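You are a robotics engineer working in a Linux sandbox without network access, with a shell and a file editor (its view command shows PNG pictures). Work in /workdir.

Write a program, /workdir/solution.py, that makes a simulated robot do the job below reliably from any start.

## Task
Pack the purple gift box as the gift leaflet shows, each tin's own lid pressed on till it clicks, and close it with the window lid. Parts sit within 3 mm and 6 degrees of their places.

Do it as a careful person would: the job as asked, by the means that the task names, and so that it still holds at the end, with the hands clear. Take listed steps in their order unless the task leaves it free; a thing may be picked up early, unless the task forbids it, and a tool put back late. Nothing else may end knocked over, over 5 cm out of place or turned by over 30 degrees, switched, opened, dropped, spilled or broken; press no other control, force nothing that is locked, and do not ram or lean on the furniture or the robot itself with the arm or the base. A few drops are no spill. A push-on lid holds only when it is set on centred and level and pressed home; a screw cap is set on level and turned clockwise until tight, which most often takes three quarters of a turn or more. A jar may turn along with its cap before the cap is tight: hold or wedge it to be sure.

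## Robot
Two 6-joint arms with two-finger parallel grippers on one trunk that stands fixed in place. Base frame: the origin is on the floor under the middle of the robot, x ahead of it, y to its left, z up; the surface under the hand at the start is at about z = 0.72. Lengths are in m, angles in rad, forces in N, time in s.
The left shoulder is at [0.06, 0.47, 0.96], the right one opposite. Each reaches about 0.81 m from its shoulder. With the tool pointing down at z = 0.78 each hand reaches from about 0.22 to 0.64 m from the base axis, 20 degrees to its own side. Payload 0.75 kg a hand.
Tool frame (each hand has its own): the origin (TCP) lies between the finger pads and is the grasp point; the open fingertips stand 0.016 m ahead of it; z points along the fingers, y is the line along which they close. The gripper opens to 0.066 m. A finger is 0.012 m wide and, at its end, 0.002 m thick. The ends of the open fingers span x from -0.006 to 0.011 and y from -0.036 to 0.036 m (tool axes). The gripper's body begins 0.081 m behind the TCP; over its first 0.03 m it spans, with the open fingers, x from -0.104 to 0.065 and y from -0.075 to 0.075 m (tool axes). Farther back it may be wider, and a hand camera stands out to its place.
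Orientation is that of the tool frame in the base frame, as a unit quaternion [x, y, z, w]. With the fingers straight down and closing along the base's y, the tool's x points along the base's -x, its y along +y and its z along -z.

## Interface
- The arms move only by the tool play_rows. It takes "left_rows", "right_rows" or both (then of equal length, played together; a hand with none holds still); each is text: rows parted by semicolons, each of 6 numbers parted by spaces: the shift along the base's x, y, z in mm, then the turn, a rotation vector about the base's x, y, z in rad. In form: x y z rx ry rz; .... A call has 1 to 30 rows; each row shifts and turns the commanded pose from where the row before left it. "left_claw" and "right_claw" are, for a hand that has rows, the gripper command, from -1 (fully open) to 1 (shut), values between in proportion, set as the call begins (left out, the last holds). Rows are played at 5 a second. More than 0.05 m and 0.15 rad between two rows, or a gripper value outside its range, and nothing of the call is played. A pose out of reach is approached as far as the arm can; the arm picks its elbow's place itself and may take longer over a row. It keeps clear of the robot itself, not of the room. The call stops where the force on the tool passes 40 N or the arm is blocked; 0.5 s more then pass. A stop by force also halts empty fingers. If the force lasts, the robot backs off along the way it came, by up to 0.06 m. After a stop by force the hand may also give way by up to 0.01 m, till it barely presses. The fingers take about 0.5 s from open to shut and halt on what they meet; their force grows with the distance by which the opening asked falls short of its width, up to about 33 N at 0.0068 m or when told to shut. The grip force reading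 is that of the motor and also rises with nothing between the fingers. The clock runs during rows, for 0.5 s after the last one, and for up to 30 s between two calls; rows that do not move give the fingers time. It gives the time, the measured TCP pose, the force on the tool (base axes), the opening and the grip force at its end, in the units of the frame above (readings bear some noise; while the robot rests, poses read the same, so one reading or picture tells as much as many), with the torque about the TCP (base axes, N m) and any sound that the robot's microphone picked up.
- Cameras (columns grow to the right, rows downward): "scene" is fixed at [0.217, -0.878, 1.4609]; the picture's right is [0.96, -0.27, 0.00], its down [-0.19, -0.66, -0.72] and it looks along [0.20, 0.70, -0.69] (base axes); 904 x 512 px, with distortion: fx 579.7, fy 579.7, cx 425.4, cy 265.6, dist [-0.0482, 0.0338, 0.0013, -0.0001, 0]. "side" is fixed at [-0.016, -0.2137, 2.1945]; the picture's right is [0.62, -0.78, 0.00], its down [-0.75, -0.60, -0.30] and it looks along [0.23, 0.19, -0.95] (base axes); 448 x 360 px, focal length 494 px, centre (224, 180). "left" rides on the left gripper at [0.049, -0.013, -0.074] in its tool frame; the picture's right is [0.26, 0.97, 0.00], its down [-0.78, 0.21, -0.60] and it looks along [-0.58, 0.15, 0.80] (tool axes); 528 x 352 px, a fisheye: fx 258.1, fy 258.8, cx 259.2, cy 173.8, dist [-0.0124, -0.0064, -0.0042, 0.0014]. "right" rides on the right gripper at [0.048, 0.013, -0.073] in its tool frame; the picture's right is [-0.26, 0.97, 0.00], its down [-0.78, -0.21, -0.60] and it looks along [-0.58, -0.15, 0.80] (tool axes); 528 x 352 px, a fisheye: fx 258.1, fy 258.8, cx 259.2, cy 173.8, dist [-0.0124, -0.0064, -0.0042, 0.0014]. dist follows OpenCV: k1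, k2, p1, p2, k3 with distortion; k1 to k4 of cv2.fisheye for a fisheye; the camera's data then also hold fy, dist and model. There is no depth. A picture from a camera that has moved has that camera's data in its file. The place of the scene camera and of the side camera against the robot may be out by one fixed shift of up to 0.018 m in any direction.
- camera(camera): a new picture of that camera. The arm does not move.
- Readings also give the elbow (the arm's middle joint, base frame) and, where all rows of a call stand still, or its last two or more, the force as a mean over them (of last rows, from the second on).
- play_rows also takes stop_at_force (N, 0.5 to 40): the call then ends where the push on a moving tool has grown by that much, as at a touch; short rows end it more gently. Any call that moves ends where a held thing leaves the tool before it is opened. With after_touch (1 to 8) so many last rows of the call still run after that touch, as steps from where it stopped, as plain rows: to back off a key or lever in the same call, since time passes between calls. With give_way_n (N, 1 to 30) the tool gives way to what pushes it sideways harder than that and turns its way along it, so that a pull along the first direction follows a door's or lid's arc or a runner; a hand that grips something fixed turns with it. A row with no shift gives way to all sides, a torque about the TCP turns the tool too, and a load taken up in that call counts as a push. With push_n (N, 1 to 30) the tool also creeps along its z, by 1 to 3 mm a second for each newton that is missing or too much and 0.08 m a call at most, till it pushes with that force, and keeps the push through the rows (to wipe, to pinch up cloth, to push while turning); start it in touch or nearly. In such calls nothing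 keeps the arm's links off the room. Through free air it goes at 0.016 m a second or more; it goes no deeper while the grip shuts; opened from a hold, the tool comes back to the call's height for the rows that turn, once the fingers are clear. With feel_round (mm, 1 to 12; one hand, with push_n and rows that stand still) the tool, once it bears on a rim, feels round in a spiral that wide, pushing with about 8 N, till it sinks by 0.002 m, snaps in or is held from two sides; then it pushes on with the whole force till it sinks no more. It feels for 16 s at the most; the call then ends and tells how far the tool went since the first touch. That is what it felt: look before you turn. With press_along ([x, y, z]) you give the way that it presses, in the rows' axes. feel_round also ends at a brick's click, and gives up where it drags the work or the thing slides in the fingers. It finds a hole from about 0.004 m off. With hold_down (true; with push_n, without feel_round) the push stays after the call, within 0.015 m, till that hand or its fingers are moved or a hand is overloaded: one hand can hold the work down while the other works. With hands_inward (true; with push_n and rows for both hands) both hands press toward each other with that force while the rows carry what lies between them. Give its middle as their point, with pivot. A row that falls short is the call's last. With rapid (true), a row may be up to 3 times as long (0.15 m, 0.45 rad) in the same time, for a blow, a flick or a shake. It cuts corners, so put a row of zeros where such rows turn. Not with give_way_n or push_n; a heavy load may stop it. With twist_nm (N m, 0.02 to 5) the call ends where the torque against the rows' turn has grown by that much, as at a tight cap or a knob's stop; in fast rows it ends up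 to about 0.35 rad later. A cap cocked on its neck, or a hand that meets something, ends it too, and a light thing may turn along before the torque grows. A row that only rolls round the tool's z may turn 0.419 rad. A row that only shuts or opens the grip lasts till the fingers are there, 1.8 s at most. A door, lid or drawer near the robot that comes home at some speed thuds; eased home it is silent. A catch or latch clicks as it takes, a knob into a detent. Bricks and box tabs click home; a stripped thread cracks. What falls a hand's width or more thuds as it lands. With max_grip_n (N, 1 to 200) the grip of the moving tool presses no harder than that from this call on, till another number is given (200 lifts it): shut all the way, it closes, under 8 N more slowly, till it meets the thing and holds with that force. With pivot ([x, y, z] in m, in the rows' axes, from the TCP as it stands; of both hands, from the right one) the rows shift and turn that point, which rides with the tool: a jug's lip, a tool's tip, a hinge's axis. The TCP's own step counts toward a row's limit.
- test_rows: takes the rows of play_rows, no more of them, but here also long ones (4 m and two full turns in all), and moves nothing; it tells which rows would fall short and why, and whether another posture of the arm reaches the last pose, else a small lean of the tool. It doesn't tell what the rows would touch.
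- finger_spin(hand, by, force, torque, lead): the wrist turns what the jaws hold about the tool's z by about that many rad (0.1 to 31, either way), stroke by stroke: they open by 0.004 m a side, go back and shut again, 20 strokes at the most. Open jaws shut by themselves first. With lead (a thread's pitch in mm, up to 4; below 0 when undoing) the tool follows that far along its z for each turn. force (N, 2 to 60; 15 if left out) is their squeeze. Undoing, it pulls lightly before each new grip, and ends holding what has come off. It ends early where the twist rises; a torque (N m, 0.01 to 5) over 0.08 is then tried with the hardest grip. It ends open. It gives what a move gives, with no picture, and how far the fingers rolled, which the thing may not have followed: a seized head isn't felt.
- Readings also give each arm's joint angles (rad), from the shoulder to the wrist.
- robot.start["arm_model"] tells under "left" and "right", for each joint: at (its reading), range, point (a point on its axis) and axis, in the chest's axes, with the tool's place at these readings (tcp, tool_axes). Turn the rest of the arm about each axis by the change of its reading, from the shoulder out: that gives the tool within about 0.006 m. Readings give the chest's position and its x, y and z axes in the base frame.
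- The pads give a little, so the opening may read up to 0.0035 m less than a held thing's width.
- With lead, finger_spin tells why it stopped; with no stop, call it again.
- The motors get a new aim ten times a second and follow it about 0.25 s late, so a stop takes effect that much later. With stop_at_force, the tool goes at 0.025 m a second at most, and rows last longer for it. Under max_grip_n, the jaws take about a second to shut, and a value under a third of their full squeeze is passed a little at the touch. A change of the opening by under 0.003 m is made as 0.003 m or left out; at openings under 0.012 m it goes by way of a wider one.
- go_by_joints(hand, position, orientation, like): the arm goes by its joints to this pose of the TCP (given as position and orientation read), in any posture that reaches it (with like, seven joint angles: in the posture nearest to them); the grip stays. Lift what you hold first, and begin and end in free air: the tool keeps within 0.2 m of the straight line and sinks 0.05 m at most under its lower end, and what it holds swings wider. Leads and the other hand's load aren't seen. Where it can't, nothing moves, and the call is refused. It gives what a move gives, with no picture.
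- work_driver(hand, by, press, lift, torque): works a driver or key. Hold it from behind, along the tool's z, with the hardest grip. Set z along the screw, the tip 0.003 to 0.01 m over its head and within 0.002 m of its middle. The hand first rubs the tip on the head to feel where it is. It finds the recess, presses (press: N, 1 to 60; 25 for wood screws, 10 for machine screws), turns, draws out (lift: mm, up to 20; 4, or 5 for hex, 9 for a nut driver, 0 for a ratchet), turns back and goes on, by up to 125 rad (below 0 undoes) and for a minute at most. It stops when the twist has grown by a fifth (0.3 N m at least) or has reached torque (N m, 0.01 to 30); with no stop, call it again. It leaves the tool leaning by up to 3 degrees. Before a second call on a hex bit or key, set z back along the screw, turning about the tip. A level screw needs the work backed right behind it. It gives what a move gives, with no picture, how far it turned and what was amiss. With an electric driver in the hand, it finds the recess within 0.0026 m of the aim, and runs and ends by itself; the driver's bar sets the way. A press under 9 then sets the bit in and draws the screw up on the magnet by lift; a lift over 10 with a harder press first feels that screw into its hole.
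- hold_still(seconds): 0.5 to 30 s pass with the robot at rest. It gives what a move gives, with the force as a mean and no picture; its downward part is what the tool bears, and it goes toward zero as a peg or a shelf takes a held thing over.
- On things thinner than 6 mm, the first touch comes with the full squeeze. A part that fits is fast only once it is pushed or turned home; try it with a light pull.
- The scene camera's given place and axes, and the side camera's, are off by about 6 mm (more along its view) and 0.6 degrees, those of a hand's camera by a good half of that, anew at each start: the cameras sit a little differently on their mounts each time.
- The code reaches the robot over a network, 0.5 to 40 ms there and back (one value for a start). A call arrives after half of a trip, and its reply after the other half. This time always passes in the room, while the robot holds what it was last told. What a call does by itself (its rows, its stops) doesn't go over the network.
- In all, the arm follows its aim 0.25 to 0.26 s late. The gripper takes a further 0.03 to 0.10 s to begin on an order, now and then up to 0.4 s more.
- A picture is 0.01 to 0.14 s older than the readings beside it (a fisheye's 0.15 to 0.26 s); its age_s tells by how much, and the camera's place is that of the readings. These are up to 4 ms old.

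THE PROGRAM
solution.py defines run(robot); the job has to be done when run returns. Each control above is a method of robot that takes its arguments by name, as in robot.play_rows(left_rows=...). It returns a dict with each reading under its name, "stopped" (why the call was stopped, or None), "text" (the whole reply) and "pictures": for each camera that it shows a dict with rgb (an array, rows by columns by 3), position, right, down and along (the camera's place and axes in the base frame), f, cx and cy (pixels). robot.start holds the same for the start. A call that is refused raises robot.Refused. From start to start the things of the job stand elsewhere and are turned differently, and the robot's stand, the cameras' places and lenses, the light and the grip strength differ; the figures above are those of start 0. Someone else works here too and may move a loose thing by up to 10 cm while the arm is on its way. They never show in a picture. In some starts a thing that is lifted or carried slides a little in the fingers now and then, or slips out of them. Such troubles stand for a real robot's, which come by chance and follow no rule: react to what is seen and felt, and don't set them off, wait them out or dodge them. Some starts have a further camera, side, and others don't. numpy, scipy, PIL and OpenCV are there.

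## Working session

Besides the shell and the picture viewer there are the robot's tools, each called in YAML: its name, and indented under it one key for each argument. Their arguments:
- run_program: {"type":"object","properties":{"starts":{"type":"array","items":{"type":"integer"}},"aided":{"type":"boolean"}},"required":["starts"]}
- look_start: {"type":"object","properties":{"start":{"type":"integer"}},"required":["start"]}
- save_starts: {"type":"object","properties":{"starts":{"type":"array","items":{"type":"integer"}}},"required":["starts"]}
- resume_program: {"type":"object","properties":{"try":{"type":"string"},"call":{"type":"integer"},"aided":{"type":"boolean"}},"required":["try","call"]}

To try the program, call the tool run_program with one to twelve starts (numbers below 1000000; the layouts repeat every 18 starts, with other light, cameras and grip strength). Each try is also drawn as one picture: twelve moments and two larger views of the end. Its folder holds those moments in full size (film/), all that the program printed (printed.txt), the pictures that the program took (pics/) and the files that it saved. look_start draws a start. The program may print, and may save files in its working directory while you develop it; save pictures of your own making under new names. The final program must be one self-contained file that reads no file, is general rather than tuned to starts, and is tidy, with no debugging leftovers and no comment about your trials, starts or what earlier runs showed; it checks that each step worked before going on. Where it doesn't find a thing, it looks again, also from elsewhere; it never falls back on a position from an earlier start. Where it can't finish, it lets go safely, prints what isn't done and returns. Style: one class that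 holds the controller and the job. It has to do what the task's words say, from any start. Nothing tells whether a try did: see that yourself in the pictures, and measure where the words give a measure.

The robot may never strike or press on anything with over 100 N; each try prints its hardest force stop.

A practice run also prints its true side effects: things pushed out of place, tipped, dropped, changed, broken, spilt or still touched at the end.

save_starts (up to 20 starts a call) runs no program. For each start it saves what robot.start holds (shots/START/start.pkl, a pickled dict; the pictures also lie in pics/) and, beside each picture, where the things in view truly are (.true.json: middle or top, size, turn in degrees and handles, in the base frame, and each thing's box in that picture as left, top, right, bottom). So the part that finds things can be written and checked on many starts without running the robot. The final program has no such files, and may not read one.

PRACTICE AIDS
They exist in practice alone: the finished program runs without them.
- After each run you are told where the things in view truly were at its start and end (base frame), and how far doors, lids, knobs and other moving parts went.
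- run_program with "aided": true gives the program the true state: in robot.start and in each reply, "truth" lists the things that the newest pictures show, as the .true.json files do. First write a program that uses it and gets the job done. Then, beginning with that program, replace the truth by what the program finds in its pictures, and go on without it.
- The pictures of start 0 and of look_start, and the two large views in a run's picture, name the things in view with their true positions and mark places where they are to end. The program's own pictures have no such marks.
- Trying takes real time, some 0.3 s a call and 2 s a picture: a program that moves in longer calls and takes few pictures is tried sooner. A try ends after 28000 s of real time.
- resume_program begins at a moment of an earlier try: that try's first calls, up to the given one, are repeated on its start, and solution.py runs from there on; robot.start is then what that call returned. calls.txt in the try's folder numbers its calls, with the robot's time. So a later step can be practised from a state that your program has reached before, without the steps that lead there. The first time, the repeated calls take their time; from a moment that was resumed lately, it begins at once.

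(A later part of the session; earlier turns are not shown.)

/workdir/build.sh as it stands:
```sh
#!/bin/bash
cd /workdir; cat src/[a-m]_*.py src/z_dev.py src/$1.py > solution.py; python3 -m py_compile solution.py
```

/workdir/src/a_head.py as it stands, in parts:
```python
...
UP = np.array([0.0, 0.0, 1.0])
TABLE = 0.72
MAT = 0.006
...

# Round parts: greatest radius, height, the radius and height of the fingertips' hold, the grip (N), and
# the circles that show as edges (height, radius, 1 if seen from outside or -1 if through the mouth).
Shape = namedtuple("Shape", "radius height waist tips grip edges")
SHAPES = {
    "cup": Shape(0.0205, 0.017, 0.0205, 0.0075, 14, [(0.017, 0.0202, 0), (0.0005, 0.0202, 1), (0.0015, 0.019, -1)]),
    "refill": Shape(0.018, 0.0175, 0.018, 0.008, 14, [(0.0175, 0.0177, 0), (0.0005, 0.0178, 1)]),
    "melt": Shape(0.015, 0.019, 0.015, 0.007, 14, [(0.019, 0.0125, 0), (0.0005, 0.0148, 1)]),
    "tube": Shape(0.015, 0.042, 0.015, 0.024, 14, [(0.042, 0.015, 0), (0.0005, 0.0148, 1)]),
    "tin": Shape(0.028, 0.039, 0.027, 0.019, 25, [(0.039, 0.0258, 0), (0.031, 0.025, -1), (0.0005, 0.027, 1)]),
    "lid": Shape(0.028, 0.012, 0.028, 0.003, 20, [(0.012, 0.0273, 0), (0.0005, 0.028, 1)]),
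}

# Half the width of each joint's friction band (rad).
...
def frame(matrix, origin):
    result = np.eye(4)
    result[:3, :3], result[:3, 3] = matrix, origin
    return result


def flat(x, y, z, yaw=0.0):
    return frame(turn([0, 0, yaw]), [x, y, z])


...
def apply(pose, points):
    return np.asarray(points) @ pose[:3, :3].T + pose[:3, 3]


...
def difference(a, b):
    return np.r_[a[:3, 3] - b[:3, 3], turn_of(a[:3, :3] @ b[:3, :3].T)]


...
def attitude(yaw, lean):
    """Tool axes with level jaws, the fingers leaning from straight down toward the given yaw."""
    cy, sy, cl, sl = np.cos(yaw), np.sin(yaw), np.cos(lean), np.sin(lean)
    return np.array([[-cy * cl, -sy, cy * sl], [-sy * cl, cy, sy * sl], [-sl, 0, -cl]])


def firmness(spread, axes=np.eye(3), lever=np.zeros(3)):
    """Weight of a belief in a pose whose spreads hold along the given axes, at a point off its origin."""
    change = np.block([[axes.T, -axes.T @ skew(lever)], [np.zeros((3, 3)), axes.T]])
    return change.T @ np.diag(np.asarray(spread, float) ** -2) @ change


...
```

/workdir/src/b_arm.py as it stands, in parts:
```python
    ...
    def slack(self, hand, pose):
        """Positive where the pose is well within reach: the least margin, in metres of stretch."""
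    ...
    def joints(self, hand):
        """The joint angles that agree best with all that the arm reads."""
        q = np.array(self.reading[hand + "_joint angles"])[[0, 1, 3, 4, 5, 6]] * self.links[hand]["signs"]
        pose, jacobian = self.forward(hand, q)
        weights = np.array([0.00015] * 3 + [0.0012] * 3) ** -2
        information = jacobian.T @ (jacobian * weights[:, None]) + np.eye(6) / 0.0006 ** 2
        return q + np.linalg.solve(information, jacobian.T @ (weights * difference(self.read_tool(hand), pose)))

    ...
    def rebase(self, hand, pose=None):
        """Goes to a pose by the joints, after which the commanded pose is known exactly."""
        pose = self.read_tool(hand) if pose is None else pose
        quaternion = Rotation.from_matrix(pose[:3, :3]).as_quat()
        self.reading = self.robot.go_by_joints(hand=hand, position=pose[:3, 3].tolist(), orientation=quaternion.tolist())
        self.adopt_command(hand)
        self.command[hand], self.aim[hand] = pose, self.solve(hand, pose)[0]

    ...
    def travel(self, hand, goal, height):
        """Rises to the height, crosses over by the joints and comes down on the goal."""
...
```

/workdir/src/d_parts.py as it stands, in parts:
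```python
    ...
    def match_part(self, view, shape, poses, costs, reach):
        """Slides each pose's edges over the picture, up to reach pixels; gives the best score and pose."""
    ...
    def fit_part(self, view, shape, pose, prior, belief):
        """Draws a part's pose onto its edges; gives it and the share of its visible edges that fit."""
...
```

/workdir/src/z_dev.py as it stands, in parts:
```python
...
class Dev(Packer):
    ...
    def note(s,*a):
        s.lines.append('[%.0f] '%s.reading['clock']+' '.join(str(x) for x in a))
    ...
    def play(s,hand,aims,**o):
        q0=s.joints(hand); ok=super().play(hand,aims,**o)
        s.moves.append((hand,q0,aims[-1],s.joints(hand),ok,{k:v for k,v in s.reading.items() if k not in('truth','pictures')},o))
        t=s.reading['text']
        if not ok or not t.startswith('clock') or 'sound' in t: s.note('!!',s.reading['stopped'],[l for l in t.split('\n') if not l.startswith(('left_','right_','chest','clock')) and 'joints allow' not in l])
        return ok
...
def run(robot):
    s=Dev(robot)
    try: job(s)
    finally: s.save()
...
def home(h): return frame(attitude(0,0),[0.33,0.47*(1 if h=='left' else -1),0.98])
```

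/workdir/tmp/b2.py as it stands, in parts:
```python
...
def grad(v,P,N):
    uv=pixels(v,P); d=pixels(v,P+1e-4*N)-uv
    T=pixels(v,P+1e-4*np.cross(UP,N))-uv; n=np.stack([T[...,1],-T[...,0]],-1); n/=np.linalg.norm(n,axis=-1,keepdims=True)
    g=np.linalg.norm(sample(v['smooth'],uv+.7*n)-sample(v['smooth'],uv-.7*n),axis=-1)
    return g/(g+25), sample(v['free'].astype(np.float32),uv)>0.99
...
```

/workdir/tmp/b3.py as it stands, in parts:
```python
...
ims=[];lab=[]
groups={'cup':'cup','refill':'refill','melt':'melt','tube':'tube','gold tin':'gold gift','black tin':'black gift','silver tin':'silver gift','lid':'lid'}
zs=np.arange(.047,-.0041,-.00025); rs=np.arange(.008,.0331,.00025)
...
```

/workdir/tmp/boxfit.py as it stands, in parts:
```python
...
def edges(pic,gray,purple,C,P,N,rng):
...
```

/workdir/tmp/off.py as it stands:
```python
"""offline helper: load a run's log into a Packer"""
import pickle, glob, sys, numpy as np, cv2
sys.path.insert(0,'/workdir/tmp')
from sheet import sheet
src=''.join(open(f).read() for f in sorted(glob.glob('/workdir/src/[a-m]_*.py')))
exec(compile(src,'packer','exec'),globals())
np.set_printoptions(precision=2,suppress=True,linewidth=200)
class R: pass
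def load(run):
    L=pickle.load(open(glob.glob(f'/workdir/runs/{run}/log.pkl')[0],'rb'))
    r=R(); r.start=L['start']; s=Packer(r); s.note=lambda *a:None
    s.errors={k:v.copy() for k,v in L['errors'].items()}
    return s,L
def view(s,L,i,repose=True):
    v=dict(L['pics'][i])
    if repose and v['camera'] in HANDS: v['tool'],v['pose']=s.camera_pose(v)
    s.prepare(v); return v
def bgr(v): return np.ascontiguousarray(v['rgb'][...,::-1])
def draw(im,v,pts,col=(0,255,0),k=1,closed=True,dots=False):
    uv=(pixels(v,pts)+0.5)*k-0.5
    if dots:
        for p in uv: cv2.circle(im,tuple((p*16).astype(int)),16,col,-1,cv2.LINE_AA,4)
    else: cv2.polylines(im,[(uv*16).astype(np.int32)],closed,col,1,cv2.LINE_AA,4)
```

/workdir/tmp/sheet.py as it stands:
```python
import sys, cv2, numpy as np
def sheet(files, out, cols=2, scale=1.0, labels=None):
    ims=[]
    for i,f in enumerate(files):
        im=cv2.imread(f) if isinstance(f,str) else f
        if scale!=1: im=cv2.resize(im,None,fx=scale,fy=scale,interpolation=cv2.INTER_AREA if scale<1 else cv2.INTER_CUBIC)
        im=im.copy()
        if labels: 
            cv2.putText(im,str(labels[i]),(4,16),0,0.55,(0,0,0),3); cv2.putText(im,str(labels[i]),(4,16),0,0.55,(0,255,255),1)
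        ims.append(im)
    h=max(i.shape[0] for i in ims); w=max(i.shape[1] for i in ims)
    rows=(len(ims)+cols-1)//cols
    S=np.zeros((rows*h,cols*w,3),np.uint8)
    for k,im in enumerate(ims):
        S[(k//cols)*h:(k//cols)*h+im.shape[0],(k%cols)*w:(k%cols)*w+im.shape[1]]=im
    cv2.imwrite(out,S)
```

View /workdir/tmp/a.png

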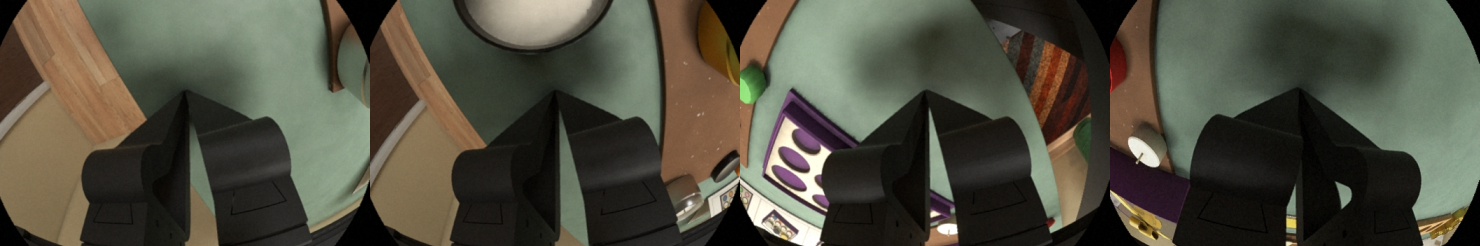

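```bash
cd /workdir/tmp && cat > b5.py <<'EOF'
from off import *
s,L=load('010_start0')
for h,q0,aim,q,ok,rd,o in L['moves']:
    if rd['clock'] in(277.2,286.3,287.1,288.2): print(rd['clock'],[l for l in rd['text'].split('\n') if not l.startswith(('left_','chest','clock','right_'))], [k for k in rd if not k.startswith(('left_','right_'))])
for r in('010_start0','010_start5','009_start0'):
  s,L=load(r); print(r,[(m[5]['clock'],m[5]['text'][:150]) for m in L['moves'] if m[4] and len([l for l in m[5]['text'].split('\n') if not l.startswith(('left_','chest','clock','right_','stops so'))])][:6])
EOF
python3 b5.py | cut -c1-1500
```

```text
277.2 ["right joints allow a turn about the tool's z of: [2.967, -2.967]", 'stops so far: 1, the hardest at 46 N'] ['stopped', 'text', 'clock', "right joints allow a turn about the tool's z of", 'chest position', 'chest axes', 'stops so far']
286.3 ["right hand out of reach, approached as far as the arm can: row 25 (row 25: the arm would meet the robot's body; short by 0.007 m and 0.0 rad)", "right joints allow a turn about the tool's z of: [2.269, 0.0]", 'stops so far: 3, the hardest at 60 N'] ['stopped', 'text', 'clock', 'right hand out of reach, approached as far as the arm can', "right joints allow a turn about the tool's z of", 'chest position', 'chest axes', 'stops so far']
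287.1 ["right hand out of reach, approached as far as the arm can: row 1 (row 1: the arm would meet the robot's body; short by 0.008 m and 0.0 rad)", "right joints allow a turn about the tool's z of: [2.269, 0.0]", 'stops so far: 3, the hardest at 60 N'] ['stopped', 'text', 'clock', 'right hand out of reach, approached as far as the arm can', "right joints allow a turn about the tool's z of", 'chest position', 'chest axes', 'stops so far']
288.2 ["right hand out of reach, approached as far as the arm can: row 3 (row 3: the arm would meet the robot's body; short by 0.005 m and 0.0 rad)", "right joints allow a turn about the tool's z of: [2.269, 0.0]", 'stops so far: 3, the hardest at 60 N'] ['stopped', 'text', 'clock', 'right hand out of reach, approached as far as the arm can', "right joints allow a turn about the tool's z of", 'chest position', 'chest axes', 'stops so far']
010_start0 [(4.9, 'clock: 4.9\nleft_position: [0.3299, 0.4695, 0.9743]\nleft_orientation: [0.001, 1.0, 0.0, -0.011]\nleft_force: [8.3, -1.1, 2.7]\nleft_ft_torque: [0.01, 0.2'), (8.4, 'clock: 8.4\nleft_position: [0.3299, 0.4695, 0.9743]\nleft_orientation: [0.001, 1.0, 0.0, -0.011]\nleft_force: [8.8, -2.1, 1.4]\nleft_ft_torque: [0.04, 0.2'), (12.9, 'clock: 12.9\nleft_position: [0.3299, 0.4695, 0.9743]\nleft_orientation: [0.001, 1.0, 0.0, -0.011]\nleft_force: [9.4, -0.7, 2.3]\nleft_ft_torque: [0.02, 0.'), (16.9, 'clock: 16.9\nleft_position: [0.33, 0.4694, 0.974]\nleft_orientation: [0.001, 1.0, 0.0, -0.011]\nleft_force: [8.4, -0.2, 1.9]\nleft_ft_torque: [0.05, 0.22,'), (21.4, 'clock: 21.4\nleft_position: [0.33, 0.4694, 0.974]\nleft_orientation: [0.001, 1.0, 0.0, -0.011]\nleft_force: [8.7, -0.8, 2.2]\nleft_ft_torque: [0.05, 0.3, '), (24.3, 'clock: 24.3\nleft_position: [0.33, 0.4695, 0.974]\nleft_orientation: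 [0.001, 1.0, 0.0, -0.011]\nleft_force: [8.3, -0.7, 2.1]\nleft_ft_torque: [0.07, 0.25,')]
010_start5 [(4.6, 'clock: 4.6\nleft_position: [0.3294, 0.4686, 0.981]\nleft_orientation: [0.0, 1.0, -0.001, -0.001]\nleft_force: [1.5, -0.7, 4.6]\nleft_ft_torque: [-0.03, 0.'), (7.8, 'clock: 7.8\nleft_position: [0.3294, 0.4686, 0.981]\nleft_orientation: [0.0, 1.0, -0.001, -0.001]\nleft_force: [1.1, -0.8, 5.1]\nleft_ft_torque: [-0.01, 0.'), (12.3, 'clock: 12.3\nleft_position: [0.3294, 0.4686, 0.9809]\nleft_orientation: [0.0, 1.0, -0.001, -0.001]\nleft_force: [1.0, -0.8, 4.5]\nleft_ft_torque: [-0.02, '), (15.9, 'clock: 15.9\nleft_position: [0.3294, 0.4686, 0.9809]\nleft_orientation: [0.0, 1.0, -0.001, -0.001]\nleft_force: [0.3, -1.0, 5.0]\nleft_ft_torque: [-0.02, '), (19.4, 'clock: 19.4\nleft_position: [0.3294, 0.4686, 0.9809]\nleft_orientation: [0.0, 1.0, -0.001, -0.002]\nleft_force: [0.8, -0.9, 5.1]\nleft_ft_torque: [-0.04, '), (21.8, 'clock: 21.8\nleft_position: [0.3294, 0.4687, 0.9809]\nleft_orientation: [0.0, 1.0, -0.001, -0.002]\nleft_force: [1.2, -0.9, 5.6]\nleft_ft_torque: [-0.03, ')]
009_start0 [(4.9, 'clock: 4.9\nleft_position: [0.3299, 0.4695, 0.9743]\nleft_orientation: [0.001, 1.0, 0.0, -0.011]\nleft_force: [8.3, -1.1, 2.7]\nleft_ft_torque: [0.01, 0.2'), (9.8, 'clock: 9.8\nleft_position: [0.3299, 0.4695, 0.9743]\nleft_orientation: [0.001, 1.0, 0.0, -0.011]\nleft_force: [8.8, -2.2, 1.4]\nleft_ft_torque: [0.04, 0.2'), (14.3, 'clock: 14.3\nleft_position: [0.3299, 0.4695, 0.9743]\nleft_orientation: [0.001, 1.0, 0.0, -0.011]\nleft_force: [9.4, -0.7, 2.3]\nleft_ft_torque: [0.02, 0.'), (18.0, 'clock: 18.0\nleft_position: [0.33, 0.4694, 0.974]\nleft_orientation: [0.001, 1.0, 0.0, -0.011]\nleft_force: [8.4, -0.3, 1.9]\nleft_ft_torque: [0.05, 0.22,'), (22.4, 'clock: 22.4\nleft_position: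 [0.33, 0.4694, 0.974]\nleft_orientation: [0.001, 1.0, 0.0, -0.011]\nleft_force: [8.7, -0.8, 2.2]\nleft_ft_torque: [0.05, 0.3, '), (25.3, 'clock: 25.3\nleft_position: [0.33, 0.4695, 0.974]\nleft_orientation: [0.001, 1.0, 0.0, -0.011]\nleft_force: [8.2, -0.7, 2.1]\nleft_ft_torque: [0.07, 0.25,')]
```

```bash
cd /workdir
cd tmp && cat > b6.py <<'EOF'
from off import *
from scipy.optimize import minimize
exec(open('b2.py').read().split("objs=[]")[0])
KEY={'cup':'cup','refill':'refill','melt':'melt','tube':'tube','candle':'tin','lid':'lid'}
objs=[]
for run in('010_start0','010_start5'):
    s,L=load(run); G={}
    for i,p in enumerate(L['pics']):
        if 'part' in p: G.setdefault(p['camera']+p['tag'],[]).append(i)
    for tag,ids in G.items():
        k=[KEY[k] for k in KEY if k in tag][0]; sh=SHAPES[k]; vs=[view(s,L,i) for i in ids]
        c=apply(L['pics'][ids[0]]['part'],sh.height*UP); r=sh.edges[0][1]
        def sc(d):
            o=[grad(v,c+d[:3]+R*(r+d[3]),R) for v in vs]; return -np.mean([g[m].mean() if m.any() else 0 for g,m in o])
        Gd=[np.array([x,y,z,0]) for x in np.arange(-.003,.0031,.001) for y in np.arange(-.003,.0031,.001) for z in np.arange(-.004,.0071,.001)]
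        d0=min(Gd,key=sc); d=minimize(sc,d0,method='Nelder-Mead',options=dict(xatol=1e-5,initial_simplex=d0+np.r_[np.zeros((1,4)),np.eye(4)*.0004])).x
        print(run[4:],tag.ljust(36),'xy',(c[:2]*1000).round(0),'foot %.1f r %.2f sc %.2f'%((c[2]+d[2]-sh.height-TABLE)*1000,(r+d[3])*1000,-sc(d)))
        if -sc(d)>.35: objs.append((k,tag,c+d[:3]-sh.height*UP,vs))
pickle.dump(objs,open('/tmp/objs.pkl','wb'))
EOF
python3 b6.py; sed -i "s/'melt':'melt'/'melt':'melt'/" b3.py; python3 b3.py
```

```text
start0 rightround 0 gold gift candle        xy [ 430. -395.] foot 11.2 r 25.89 sc 0.10
start0 rightround 1 black gift candle       xy [ 315. -486.] foot -4.4 r 26.54 sc 0.50
start0 rightround 2 silver gift candle      xy [ 544. -397.] foot 7.1 r 25.79 sc 0.18
start0 rightround 3 pink wax melt           xy [ 435. -218.] foot 1.1 r 12.18 sc 0.16
start0 rightround 4 green wax melt          xy [ 344. -192.] foot 6.2 r 12.14 sc 0.15
start0 rightround 6 blue match tube         xy [ 266. -268.] foot 1.4 r 16.81 sc 0.34
start0 rightround 7 lid                     xy [ 426. -284.] foot 13.0 r 27.62 sc 0.22
start0 rightround 8 lid                     xy [ 550. -302.] foot 1.4 r 27.39 sc 0.14
start0 leftround 0 tea light refill         xy [395. 363.] foot 5.0 r 17.80 sc 0.73
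start0 leftround 1 red tea light cup        xy [279. 276.] foot 4.4 r 20.21 sc 0.59
start0 leftround 2 tea light refill         xy [366. 256.] foot 5.3 r 17.78 sc 0.77
start0 leftround 3 red tea light cup        xy [324. 331.] foot 5.7 r 19.89 sc 0.58
start5 rightround 0 gold gift candle        xy [ 492. -303.] foot 3.3 r 25.62 sc 0.47
start5 rightround 1 black gift candle       xy [ 458. -401.] foot -7.6 r 26.50 sc 0.49
start5 rightround 2 silver gift candle      xy [ 611. -328.] foot 3.2 r 26.08 sc 0.47
start5 rightround 3 pink wax melt           xy [ 495. -132.] foot 5.7 r 11.99 sc 0.41
start5 rightround 4 green wax melt          xy [ 441. -104.] foot 5.6 r 11.92 sc 0.34
start5 rightround 6 blue match tube         xy [ 345. -307.] foot 4.0 r 15.01 sc 0.42
start5 rightround 7 lid                     xy [ 391. -223.] foot 3.8 r 27.17 sc 0.51
start5 rightround 8 lid                     xy [ 492. -212.] foot 4.5 r 27.16 sc 0.57
start5 rightround 9 lid                     xy [ 576. -216.] foot 4.3 r 27.06 sc 0.38
start5 leftround 0 red tea light cup        xy [312. 448.] foot 6.6 r 19.81 sc 0.57
start5 leftround 1 red tea light cup        xy [322. 382.] foot 6.3 r 19.91 sc 0.56
start5 leftround 2 tea light refill         xy [390. 379.] foot 5.0 r 17.91 sc 0.73
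start5 leftround 3 red tea light cup        xy [318. 311.] foot 6.5 r 19.96 sc 0.56
cup near [((17.2), (20.0), (0.54)), ((1.7), (20.25), (0.35))]
cup far [((17.2), (19.75), (0.59)), ((-4.0), (22.0), (0.28))]
refill near [((17.0), (17.75), (0.73)), ((3.7), (18.0), (0.41))]
refill far [((17.7), (17.75), (0.76))]
melt near [((12.5), (15.0), (0.42)), ((21.7), (13.0), (0.33)), ((18.0), (11.75), (0.33)), ((-0.3), (11.0), (0.31)), ((7.5), (8.0), (0.2))]
melt far [((14.7), (14.5), (0.53))]
tube near [((42.0), (15.0), (0.39)), ((1.7), (15.0), (0.39)), ((30.7), (15.25), (0.39)), ((14.2), (15.5), (0.37)), ((-1.8), (11.75), (0.27))]
tube far [((42.5), (14.75), (0.45))]
gold tin near [((35.2), (25.0), (0.52)), ((37.7), (25.5), (0.51)), ((26.2), (26.0), (0.38)), ((20.7), (21.75), (0.37)), ((23.5), (27.75), (0.37))]
gold tin far [((30.7), (25.75), (0.45)), ((37.7), (26.75), (0.42)), ((39.2), (25.5), (0.42)), ((45.0), (21.25), (0.37)), ((33.5), (20.25), (0.26))]
black tin near [((39.7), (26.75), (0.48)), ((35.5), (25.0), (0.43)), ((32.0), (25.5), (0.42)), ((46.2), (23.5), (0.38)), ((5.2), (25.5), (0.38))]
black tin far [((42.2), (24.5), (0.52)), ((28.0), (29.0), (0.43)), ((47.0), (25.5), (0.35)), ((41.0), (30.0), (0.29))]
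silver tin near [((39.0), (26.0), (0.48)), ((37.2), (25.75), (0.48)), ((26.5), (26.25), (0.36)), ((25.5), (28.0), (0.35)), ((27.0), (28.25), (0.35))]
silver tin far [((38.2), (26.5), (0.46)), ((43.8), (22.75), (0.39)), ((34.2), (28.0), (0.39)), ((30.7), (25.5), (0.35)), ((27.0), (27.75), (0.35))]
lid near [((12.5), (27.25), (0.47)), ((0.7), (29.0), (0.35)), ((24.2), (30.0), (0.25)), ((26.7), (30.5), (0.25)), ((36.7), (33.0), (0.22))]
lid far [((11.7), (27.25), (0.5)), ((32.2), (11.0), (0.32))]
```

View /workdir/tmp/a.png

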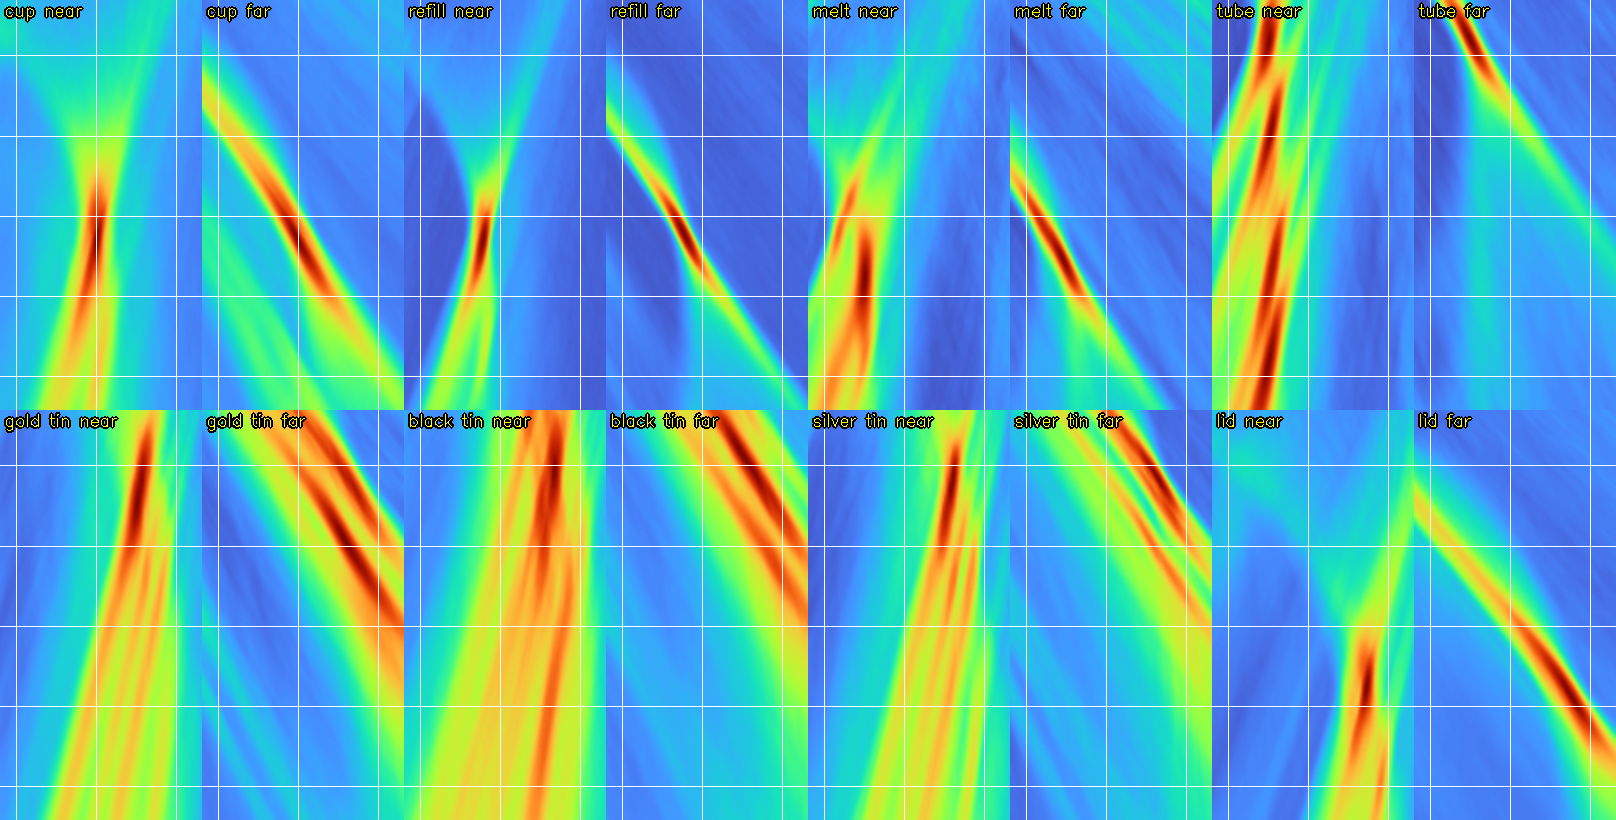

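```bash
cd /workdir/tmp && cat > b7.py <<'EOF'
from off import *
import os
KEY={'cup':'cup','refill':'refill','melt':'melt','tube':'tube','candle':'tin','lid':'lid'}
if os.path.exists('shapes.py'): exec(open('shapes.py').read())
objs=[]
for run in('010_start0','010_start5'):
    s,L=load(run); G={}
    for i,p in enumerate(L['pics']):
        if 'part' in p: G.setdefault(p['camera']+p['tag'],[]).append(i)
    for tag,ids in G.items():
        k=[KEY[k] for k in KEY if k in tag][0]; sh=SHAPES[k]; vs=[view(s,L,i) for i in ids]
        if run=='010_start0' and 'gold' in tag: continue
        c=vs[0]['tool'][:3,3]; out=[]
        for v in vs:
            foot=0 if 'black g' in tag else MAT
            sc,P=s.match_part(v,sh,[flat(*c[:2],TABLE+foot+dz) for dz in(-.002,0,.002)],[0]*3,25)
            P,share=s.fit_part(v,sh,P,P,firmness([.01,.01,.01,.003,.003,.001],lever=sh.height*UP))
            d=v['pose'][:3,3]-P[:3,3]; out.append(np.r_[P[:3,3],d[:2]/np.linalg.norm(d[:2]),sc,share])
            objs.append((k,tag,P[:3,3].copy(),[v]))
        o=np.array(out); A=np.zeros((10,3)); A[0::2,0]=1; A[1::2,1]=1; A[:,2]=o[:,3:5].ravel()
        x=np.linalg.lstsq(A,o[:,:2].ravel(),rcond=None)[0]; res=(A@x-o[:,:2].ravel())*1000
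        print(run[4:],tag[:30].ljust(30),'toward cam %.2f rms %.2f'%(x[2]*1000,res.std()),'foot',((o[:,2]-TABLE)*1000).round(1),'sc %.2f share %.2f'%(o[:,5].mean(),o[:,6].mean()))
pickle.dump(objs,open('/tmp/objs.pkl','wb'))
EOF
cat > shapes.py <<'EOF'
SHAPES['melt']=SHAPES['melt']._replace(edges=[(0.019,0.0121,0),(0.013,0.0148,1)])
SHAPES['cup']=SHAPES['cup']._replace(edges=[(0.017,0.0203,0),(0.017,0.0192,0),(0.0015,0.0203,1)])
SHAPES['tin']=SHAPES['tin']._replace(edges=[(0.039,0.026,0),(0.031,0.0253,-1),(0.0265,0.028,1)])
EOF
python3 b7.py; python3 b3.py
```

```text
start0 rightround 1 black gift candle toward cam -0.44 rms 0.26 foot [ 0.3  0.9  0.1 -1.4  0.7] sc 0.77 share 0.73
start0 rightround 2 silver gift candl toward cam -1.02 rms 0.66 foot [4.2 6.9 7.4 8.2 3.7] sc 0.57 share 0.72
start0 rightround 3 pink wax melt     toward cam -0.85 rms 0.37 foot [6.3 5.1 7.  7.2 5.2] sc 0.55 share 0.60
start0 rightround 4 green wax melt    toward cam -1.20 rms 0.39 foot [5.1 6.  4.5 3.8 4. ] sc 0.48 share 0.62
start0 rightround 6 blue match tube   toward cam -0.92 rms 0.80 foot [5.4 4.3 4.9 0.9 3.9] sc 0.64 share 0.83
start0 rightround 7 lid               toward cam -0.66 rms 0.22 foot [5.  7.  7.  6.1 6.2] sc 0.67 share 0.83
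start0 rightround 8 lid               toward cam 0.07 rms 0.47 foot [6.7 9.1 8.9 7.4 7. ] sc 0.57 share 0.78
start0 leftround 0 tea light refill   toward cam 0.07 rms 0.19 foot [5.  5.2 4.8 6.  5.5] sc 0.73 share 0.75
start0 leftround 1 red tea light cup  toward cam 0.42 rms 0.14 foot [6.8 7.2 6.8 6.3 6.8] sc 0.69 share 0.79
start0 leftround 2 tea light refill   toward cam 0.21 rms 0.27 foot [6.1 5.8 6.2 5.2 5.8] sc 0.76 share 0.79
start0 leftround 3 red tea light cup  toward cam 0.51 rms 0.19 foot [6.2 6.7 7.3 6.7 7.1] sc 0.69 share 0.83
start5 rightround 0 gold gift candle  toward cam 0.18 rms 0.52 foot [5.  4.5 3.5 2.8 4.1] sc 0.64 share 0.80
start5 rightround 1 black gift candle toward cam -0.20 rms 0.40 foot [-2.2 -2.1 -1.5 -2.7 -1.9] sc 0.76 share 0.66
start5 rightround 2 silver gift candl toward cam 0.25 rms 0.32 foot [3.5 3.5 3.9 3.  4.1] sc 0.57 share 0.83
start5 rightround 3 pink wax melt     toward cam 0.31 rms 0.59 foot [5.9 5.9 6.4 6.8 5.2] sc 0.53 share 0.52
start5 rightround 4 green wax melt    toward cam -0.56 rms 0.49 foot [4.  4.4 6.  4.  4.3] sc 0.46 share 0.55
start5 rightround 6 blue match tube   toward cam 0.00 rms 0.42 foot [4.  4.3 4.3 4.3 3.5] sc 0.62 share 0.87
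start5 rightround 7 lid               toward cam 0.27 rms 0.57 foot [4.  6.9 3.5 3.5 4.4] sc 0.65 share 0.73
start5 rightround 8 lid               toward cam -0.05 rms 0.64 foot [2.8 4.2 5.  3.1 6.1] sc 0.64 share 0.74
start5 rightround 9 lid               toward cam 1.13 rms 0.48 foot [6.5 5.5 5.1 4.  5.6] sc 0.56 share 0.69
start5 leftround 0 red tea light cup  toward cam 0.62 rms 0.18 foot [7.5 8.  8.  6.9 7.5] sc 0.69 share 0.78
start5 leftround 1 red tea light cup  toward cam 0.59 rms 0.19 foot [7.  7.6 7.3 7.6 8. ] sc 0.68 share 0.75
start5 leftround 2 tea light refill   toward cam 0.50 rms 0.26 foot [5.4 6.5 6.4 4.9 7. ] sc 0.75 share 0.78
start5 leftround 3 red tea light cup  toward cam 0.58 rms 0.18 foot [7.9 7.6 7.3 7.5 8.1] sc 0.68 share 0.77
cup near [((17.5), (20.5), (0.59)), ((17.7), (19.0), (0.57)), ((13.5), (19.5), (0.53)), ((21.0), (19.75), (0.5)), ((7.5), (18.0), (0.44))]
cup far [((17.0), (19.0), (0.63)), ((13.5), (21.25), (0.58)), ((17.2), (20.5), (0.57)), ((21.2), (17.75), (0.54)), ((2.7), (18.5), (0.33))]
refill near [((17.2), (17.75), (0.75)), ((4.2), (18.0), (0.43))]
refill far [((18.0), (17.5), (0.79))]
melt near [((19.0), (12.0), (0.38)), ((12.5), (15.0), (0.36)), ((3.5), (15.25), (0.32)), ((2.5), (11.75), (0.27))]
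melt far [((14.5), (14.75), (0.49)), ((18.7), (12.25), (0.48))]
tube near [((42.5), (15.25), (0.45)), ((3.2), (15.25), (0.43)), ((30.5), (15.25), (0.4)), ((14.7), (15.5), (0.4)), ((13.2), (15.25), (0.4))]
tube far [((41.5), (15.25), (0.51))]
gold tin near [((39.2), (25.75), (0.56)), ((35.7), (25.25), (0.54)), ((26.0), (26.0), (0.41)), ((27.0), (28.25), (0.39)), ((21.7), (27.5), (0.38))]
gold tin far [((38.2), (26.25), (0.52)), ((31.2), (25.25), (0.5)), ((42.7), (23.25), (0.44)), ((31.5), (22.25), (0.27))]
black tin near [((36.5), (25.0), (0.69)), ((40.5), (25.75), (0.65)), ((26.7), (28.25), (0.57)), ((32.0), (27.75), (0.46)), ((2.2), (28.25), (0.43))]
black tin far [((30.7), (25.75), (0.69)), ((38.0), (26.25), (0.69))]
silver tin near [((39.2), (26.0), (0.5)), ((34.5), (25.0), (0.44)), ((27.7), (28.25), (0.42)), ((27.0), (26.25), (0.4)), ((13.0), (25.75), (0.34))]
silver tin far [((38.5), (26.25), (0.51)), ((31.2), (25.25), (0.4)), ((40.7), (18.5), (0.29)), ((18.5), (30.0), (0.28)), ((29.5), (22.75), (0.24))]
lid near [((11.7), (27.25), (0.47)), ((3.0), (28.5), (0.37)), ((1.7), (28.25), (0.37)), ((0.5), (28.0), (0.37)), ((34.7), (32.25), (0.22))]
lid far [((12.5), (27.0), (0.56)), ((34.2), (9.5), (0.32)), ((36.0), (8.0), (0.32))]
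```

View /workdir/tmp/a.png

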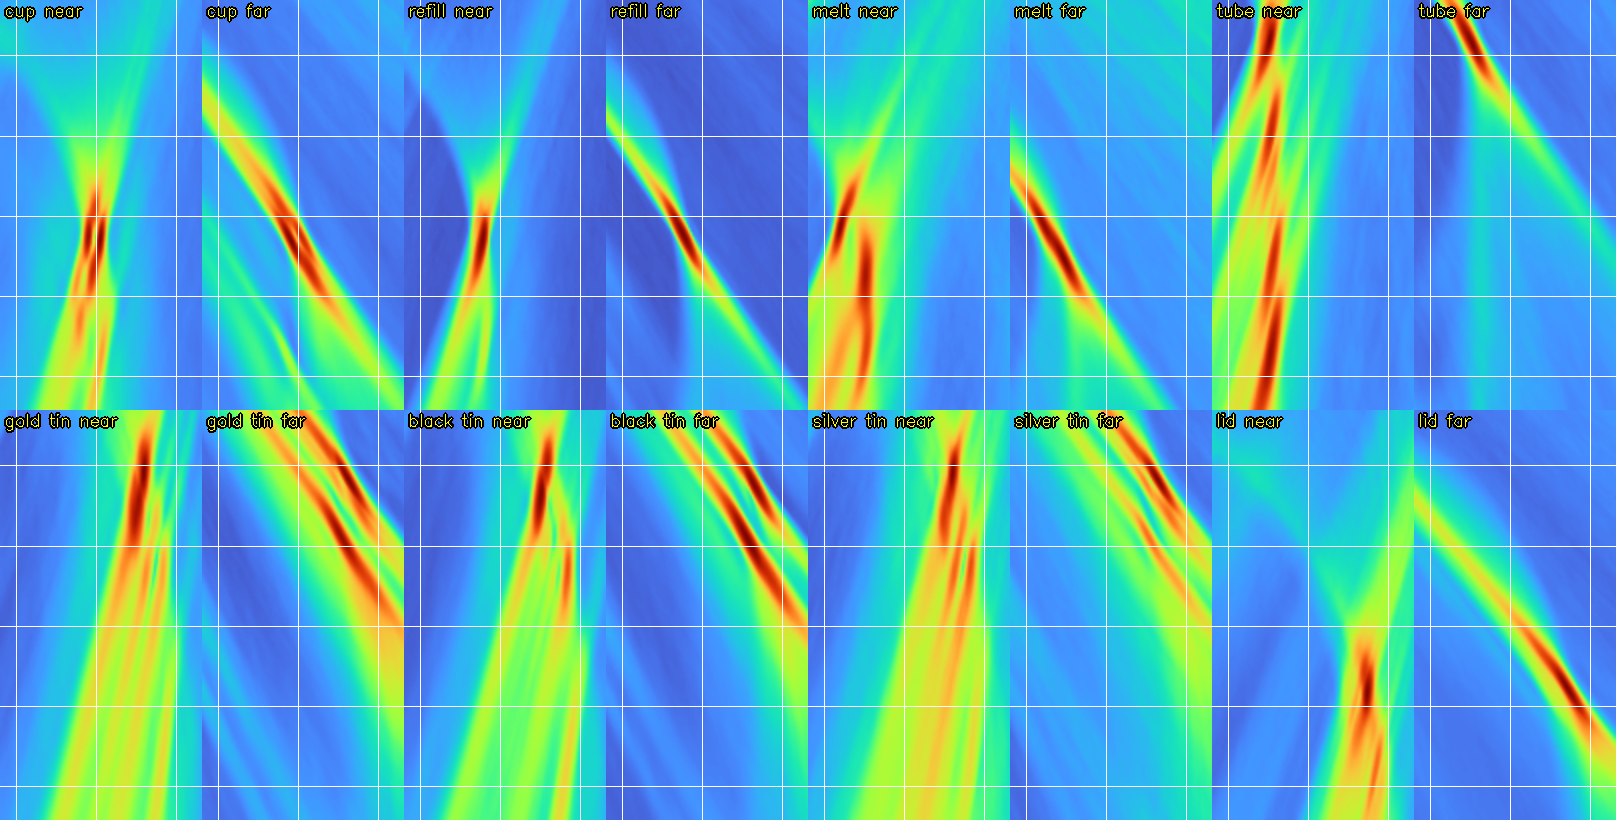

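```bash
cd /workdir && python3 - <<'EOF'
p='src/a_head.py'; t=open(p).read()
a=t.index('SHAPES = {'); b=t.index('}\n',a)+2
t=t[:a]+'''SHAPES = {
    "cup": Shape(0.0205, 0.017, 0.0075, 14, [(0.017, 0.0202, 0), (0.017, 0.0189, 0), (0.0015, 0.0202, 1)]),
    "refill": Shape(0.018, 0.0175, 0.008, 14, [(0.0175, 0.0177, 0), (0.002, 0.0178, 1)]),
    "melt": Shape(0.015, 0.019, 0.006, 14, [(0.019, 0.0121, 0), (0.013, 0.0149, 1)]),
    "tube": Shape(0.015, 0.042, 0.024, 14, [(0.042, 0.0151, 0), (0.002, 0.015, 1)]),
    "tin": Shape(0.028, 0.039, 0.019, 25, [(0.039, 0.026, 0), (0.031, 0.0253, -1), (0.027, 0.0282, 1)]),
    "lid": Shape(0.0285, 0.012, 0.003, 20, [(0.012, 0.0273, 0), (0.001, 0.0283, 1)]),
}
'''+t[b:]
t=t.replace('"radius height waist tips grip edges"','"radius height tips grip edges"').replace("greatest radius, height, the radius and height of the fingertips' hold","greatest radius, height, how high the fingertips take them")
open(p,'w').write(t)
EOF
rm tmp/shapes.py
cat > src/x4.py <<'EOF'
def job(s):
    h='right'; s.rebase('left',home('left')); s.rebase(h,home(h)); sh0=s.links[h]['shoulder']
    for z in(0.75,0.86):
      for sw in(0,1.5,-1.5,2.7):
        out=[]
        for y in(-0.4,-0.3,-0.2,-0.1,0.0,0.08):
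            lo=None
            for x in np.arange(0.34,0.13,-0.02):
                d=np.array([x,y])-sh0[:2]; G=frame(attitude(np.arctan2(d[1],d[0])+sw,0),[x,y,z])
                if s.slack(h,G)<0:
                    if lo: break
                    continue
                M=frame(attitude(np.arctan2(d[1],d[0])+sw/2,0),[0.38,(y-0.47)/2,0.9])
                rows=';'.join(' '.join('%.4f'%v for v in difference(b,a)*[1000,1000,1000,1,1,1]) for a,b in((s.command[h],M),(M,G)))
                r=s.robot.test_rows(right_rows=rows)['text']
                if 'body' in r: lo=-round(x,2); break
                if 'short' in r and 'no' not in r[:30]: s.last=r
                lo=round(x,2)
            out.append(lo)
        s.note('body',z,sw,[float(o) if o else 0 for o in out])
    s.note(r)
    s.rec=[]
    for xy in((0.42,-0.05),):
        d=np.array(xy)-sh0[:2]; G=frame(attitude(np.arctan2(d[1],d[0]),0),[*xy,0.80])
        s.travel(h,G,0.85)
        for j,step,n in((0,.001,9),(3,.0015,7),(4,.0015,9),(2,.0025,9),(1,.002,7)):
            for sg in((1,-1,1) if j!=1 else (1,1)):
                o=[]
                for i in range(n):
                    a=s.aim[h].copy(); a[j]+=sg*step; q0=s.joints(h); s.play(h,[a]); o.append((s.joints(h)-q0)*1000)
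                o=np.array(o); s.note('joint',j,'step',sg*step*1000,o[:,j],'lead',(s.aim[h]-s.joints(h))*1000,'others',o.sum(0))
        q0=s.joints(h); s.reading=s.robot.hold_still(seconds=5); s.note('creep',(s.joints(h)-q0)*1000)
EOF
./build.sh x4
```

```text
(no output)
```

run_program:
  starts: [5]
  aided: true

```text
start 5: the program ran to its end; ended at 98 s after 485 calls; force stops 0; side effects: none; picture: runs/011_start5/film.png
truly, at the start (base frame, m): purple gift box middle [0.483, 0.055, 0.73], turned -93.0 degrees; gold gift candle middle [0.493, -0.295, 0.745], turned -90.0 degrees; black gift candle middle [0.465, -0.394, 0.739], turned -75.0 degrees; silver gift candle middle [0.61, -0.318, 0.745], turned 67.0 degrees; red tea light cup middle [0.302, 0.45, 0.734], turned 119.0 degrees; tea light refill middle [0.399, 0.489, 0.739], turned 49.0 degrees; red tea light cup middle [0.312, 0.385, 0.734], turned -2.0 degrees; tea light refill middle [0.381, 0.383, 0.74], turned -2.0 degrees; red tea light cup middle [0.31, 0.314, 0.734], turned -2.0 degrees; tea light refill middle [0.379, 0.312, 0.74], turned -2.0 degrees; red tea light cup middle [0.336, 0.237, 0.734], turned 50.0 degrees; tea light refill middle [0.404, 0.217, 0.74], turned -16.0 degrees; pink wax melt middle [0.491, -0.125, 0.735], turned 0.0 degrees; green wax melt middle [0.436, -0.098, 0.735], turned -21.0 degrees; orange wax melt middle [0.692, -0.181, 0.73], turned 30.0 degrees; blue match tube middle [0.344, -0.303, 0.747], turned -41.0 degrees
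truly, at the end (base frame, m): purple gift box middle [0.483, 0.055, 0.73], turned -93.0 degrees; gold gift candle middle [0.493, -0.295, 0.745], turned -90.0 degrees; black gift candle middle [0.465, -0.394, 0.739], turned -75.0 degrees; silver gift candle middle [0.61, -0.318, 0.745], turned 67.0 degrees; red tea light cup middle [0.302, 0.45, 0.734], turned 119.0 degrees; tea light refill middle [0.399, 0.489, 0.739], turned 49.0 degrees; red tea light cup middle [0.312, 0.385, 0.734], turned -2.0 degrees; tea light refill middle [0.381, 0.383, 0.74], turned -2.0 degrees; red tea light cup middle [0.31, 0.314, 0.734], turned -2.0 degrees; tea light refill middle [0.379, 0.312, 0.74], turned -2.0 degrees; red tea light cup middle [0.336, 0.237, 0.734], turned 50.0 degrees; tea light refill middle [0.404, 0.217, 0.74], turned -16.0 degrees; pink wax melt middle [0.491, -0.125, 0.735], turned 0.0 degrees; green wax melt middle [0.436, -0.098, 0.735], turned -21.0 degrees; orange wax melt middle [0.692, -0.181, 0.73], turned 30.0 degrees; blue match tube middle [0.344, -0.303, 0.747], turned -41.0 degrees
```

```bash
cd /workdir; cat runs/011_start5/log.txt | cut -c1-220
```

```text
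[3] body 0.75 0 [0.28, -0.22, -0.24, -0.24, -0.24, -0.24]
[3] body 0.75 1.5 [0.28, -0.24, -0.22, -0.22, -0.22, -0.22]
[3] body 0.75 -1.5 [0.28, -0.22, -0.22, -0.22, -0.22, -0.22]
[3] body 0.75 2.7 [0.28, -0.22, -0.22, -0.22, -0.24, -0.24]
[3] body 0.86 0 [0.22, 0.14, 0.14, 0.14, 0.14, 0.14]
[3] body 0.86 1.5 [0.22, 0.14, 0.14, 0.14, 0.14, 0.14]
[3] body 0.86 -1.5 [0.22, 0.14, 0.14, 0.14, 0.14, 0.14]
[3] body 0.86 2.7 [0.22, 0.14, 0.14, 0.14, 0.14, 0.14]
[3] every row is in reach
[16] joint 0 step 1.0 [0.9 0.6 1.1 2.6 0.  0.8 1.8 1.8 0.9] lead [  2.9 -14.1   1.9  -3.   -5.2   4.7] others [10.5  8.8  0.4  0.2 -2.1  0.3]
[23] joint 0 step -1.0 [ 0.1  0.  -0.1  0.  -0.5 -0.2 -1.  -0.7 -1. ] lead [ -2.7 -13.7  -2.8  -2.7  -0.1   3.2] others [-3.3 -0.4  4.8 -0.3 -5.2  1.5]
[29] joint 0 step 1.0 [-0.8  0.1  0.   0.   0.  -0.1  1.3  1.2  0. ] lead [  4.5 -14.3  -2.3  -2.6   0.6   3.4] others [ 1.7  0.6 -0.5 -0.2 -0.6 -0.2]
[34] joint 3 step 1.5 [-0.   0.1  0.   0.   0.   0.1  7.2] lead [  0.2 -13.9  -2.8   0.6  -0.1   1.7] others [ 4.3 -0.4  0.5  7.3  0.7  1.7]
[39] joint 3 step -1.5 [ 0.   0.   0.  -4.9 -0.4  0.   0. ] lead [  0.2 -13.8  -2.7  -4.6  -0.1   0.2] others [ 0.1 -0.1 -0.1 -5.2 -0.   1.4]
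[44] joint 3 step 1.5 [ 0.   0.   0.   0.2 -0.   0.  -0. ] lead [ -1.1 -13.9  -1.5   5.8  -3.6  -0. ] others [ 1.3  0.1 -1.2  0.1  3.5  0.3]
[51] joint 4 step 1.5 [-0.   0.  -0.5  0.   9.2 -0.1 -2.2  0.   0. ] lead [ -0.5 -14.2  -2.9  -1.5   3.5   3. ] others [-0.6  0.3  1.4  7.3  6.4 -3. ]
[57] joint 4 step -1.5 [ 0.   0.   0.   0.   0.   1.7 -4.8 -3.9  0. ] lead [ -0.6 -14.1  -2.8  -1.7  -2.9   3. ] others [ 0.1 -0.1 -0.1  0.2 -7.  -0. ]
[64] joint 4 step 1.5 [ 0.   0.   0.   0.  11.2  0.1 -0.   1.3  0. ] lead [ -0.6 -16.    0.7  -1.5  -2.1   3. ] others [-0.1  2.  -3.5 -0.2 12.6  0. ]
[70] joint 2 step 2.5 [ 1.9 -0.4 -0.6  7.6  0.   0.   2.5  2.   0. ] lead [ -0.6 -16.6  10.2  -1.6  -3.7   3. ] others [ 0.1  0.6 13.   0.1  1.6 -0. ]
[76] joint 2 step -2.5 [-0.2 -0.2 -0.3  0.1 -2.3 -4.4 -4.3 -0.  -3.5] lead [ -0.2 -18.2   2.7  -1.7  -9.2   3.1] others [ -0.4   1.5 -14.9   0.1   5.5  -0.1]
[83] joint 2 step 2.5 [ 0.  -0.3  2.3 -0.2 -0.1  7.2  3.5  2.9  7.3] lead [ -0.5 -18.2   2.6  -1.9  -0.6   4.7] others [ 0.3  0.  22.6  0.2 -8.6 -1.6]
[88] joint 1 step 2.0 [-0.1 -0.4  1.   0.1  1.9  5.8  0.6] lead [ -0.6 -13.   -0.7  -1.9  -2.9   4.6] others [ 0.1  8.8  3.3 -0.   2.3  0. ]
[93] joint 1 step 2.0 [-0.   1.3  7.5  1.5  1.2  0.7 -0.1] lead [ -0.8 -11.1   0.3  -1.7   1.2   4.6] others [ 0.2 12.1 -1.1 -0.1 -4.2  0. ]
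[98] creep [0. 0. 0. 0. 0. 0.]
```

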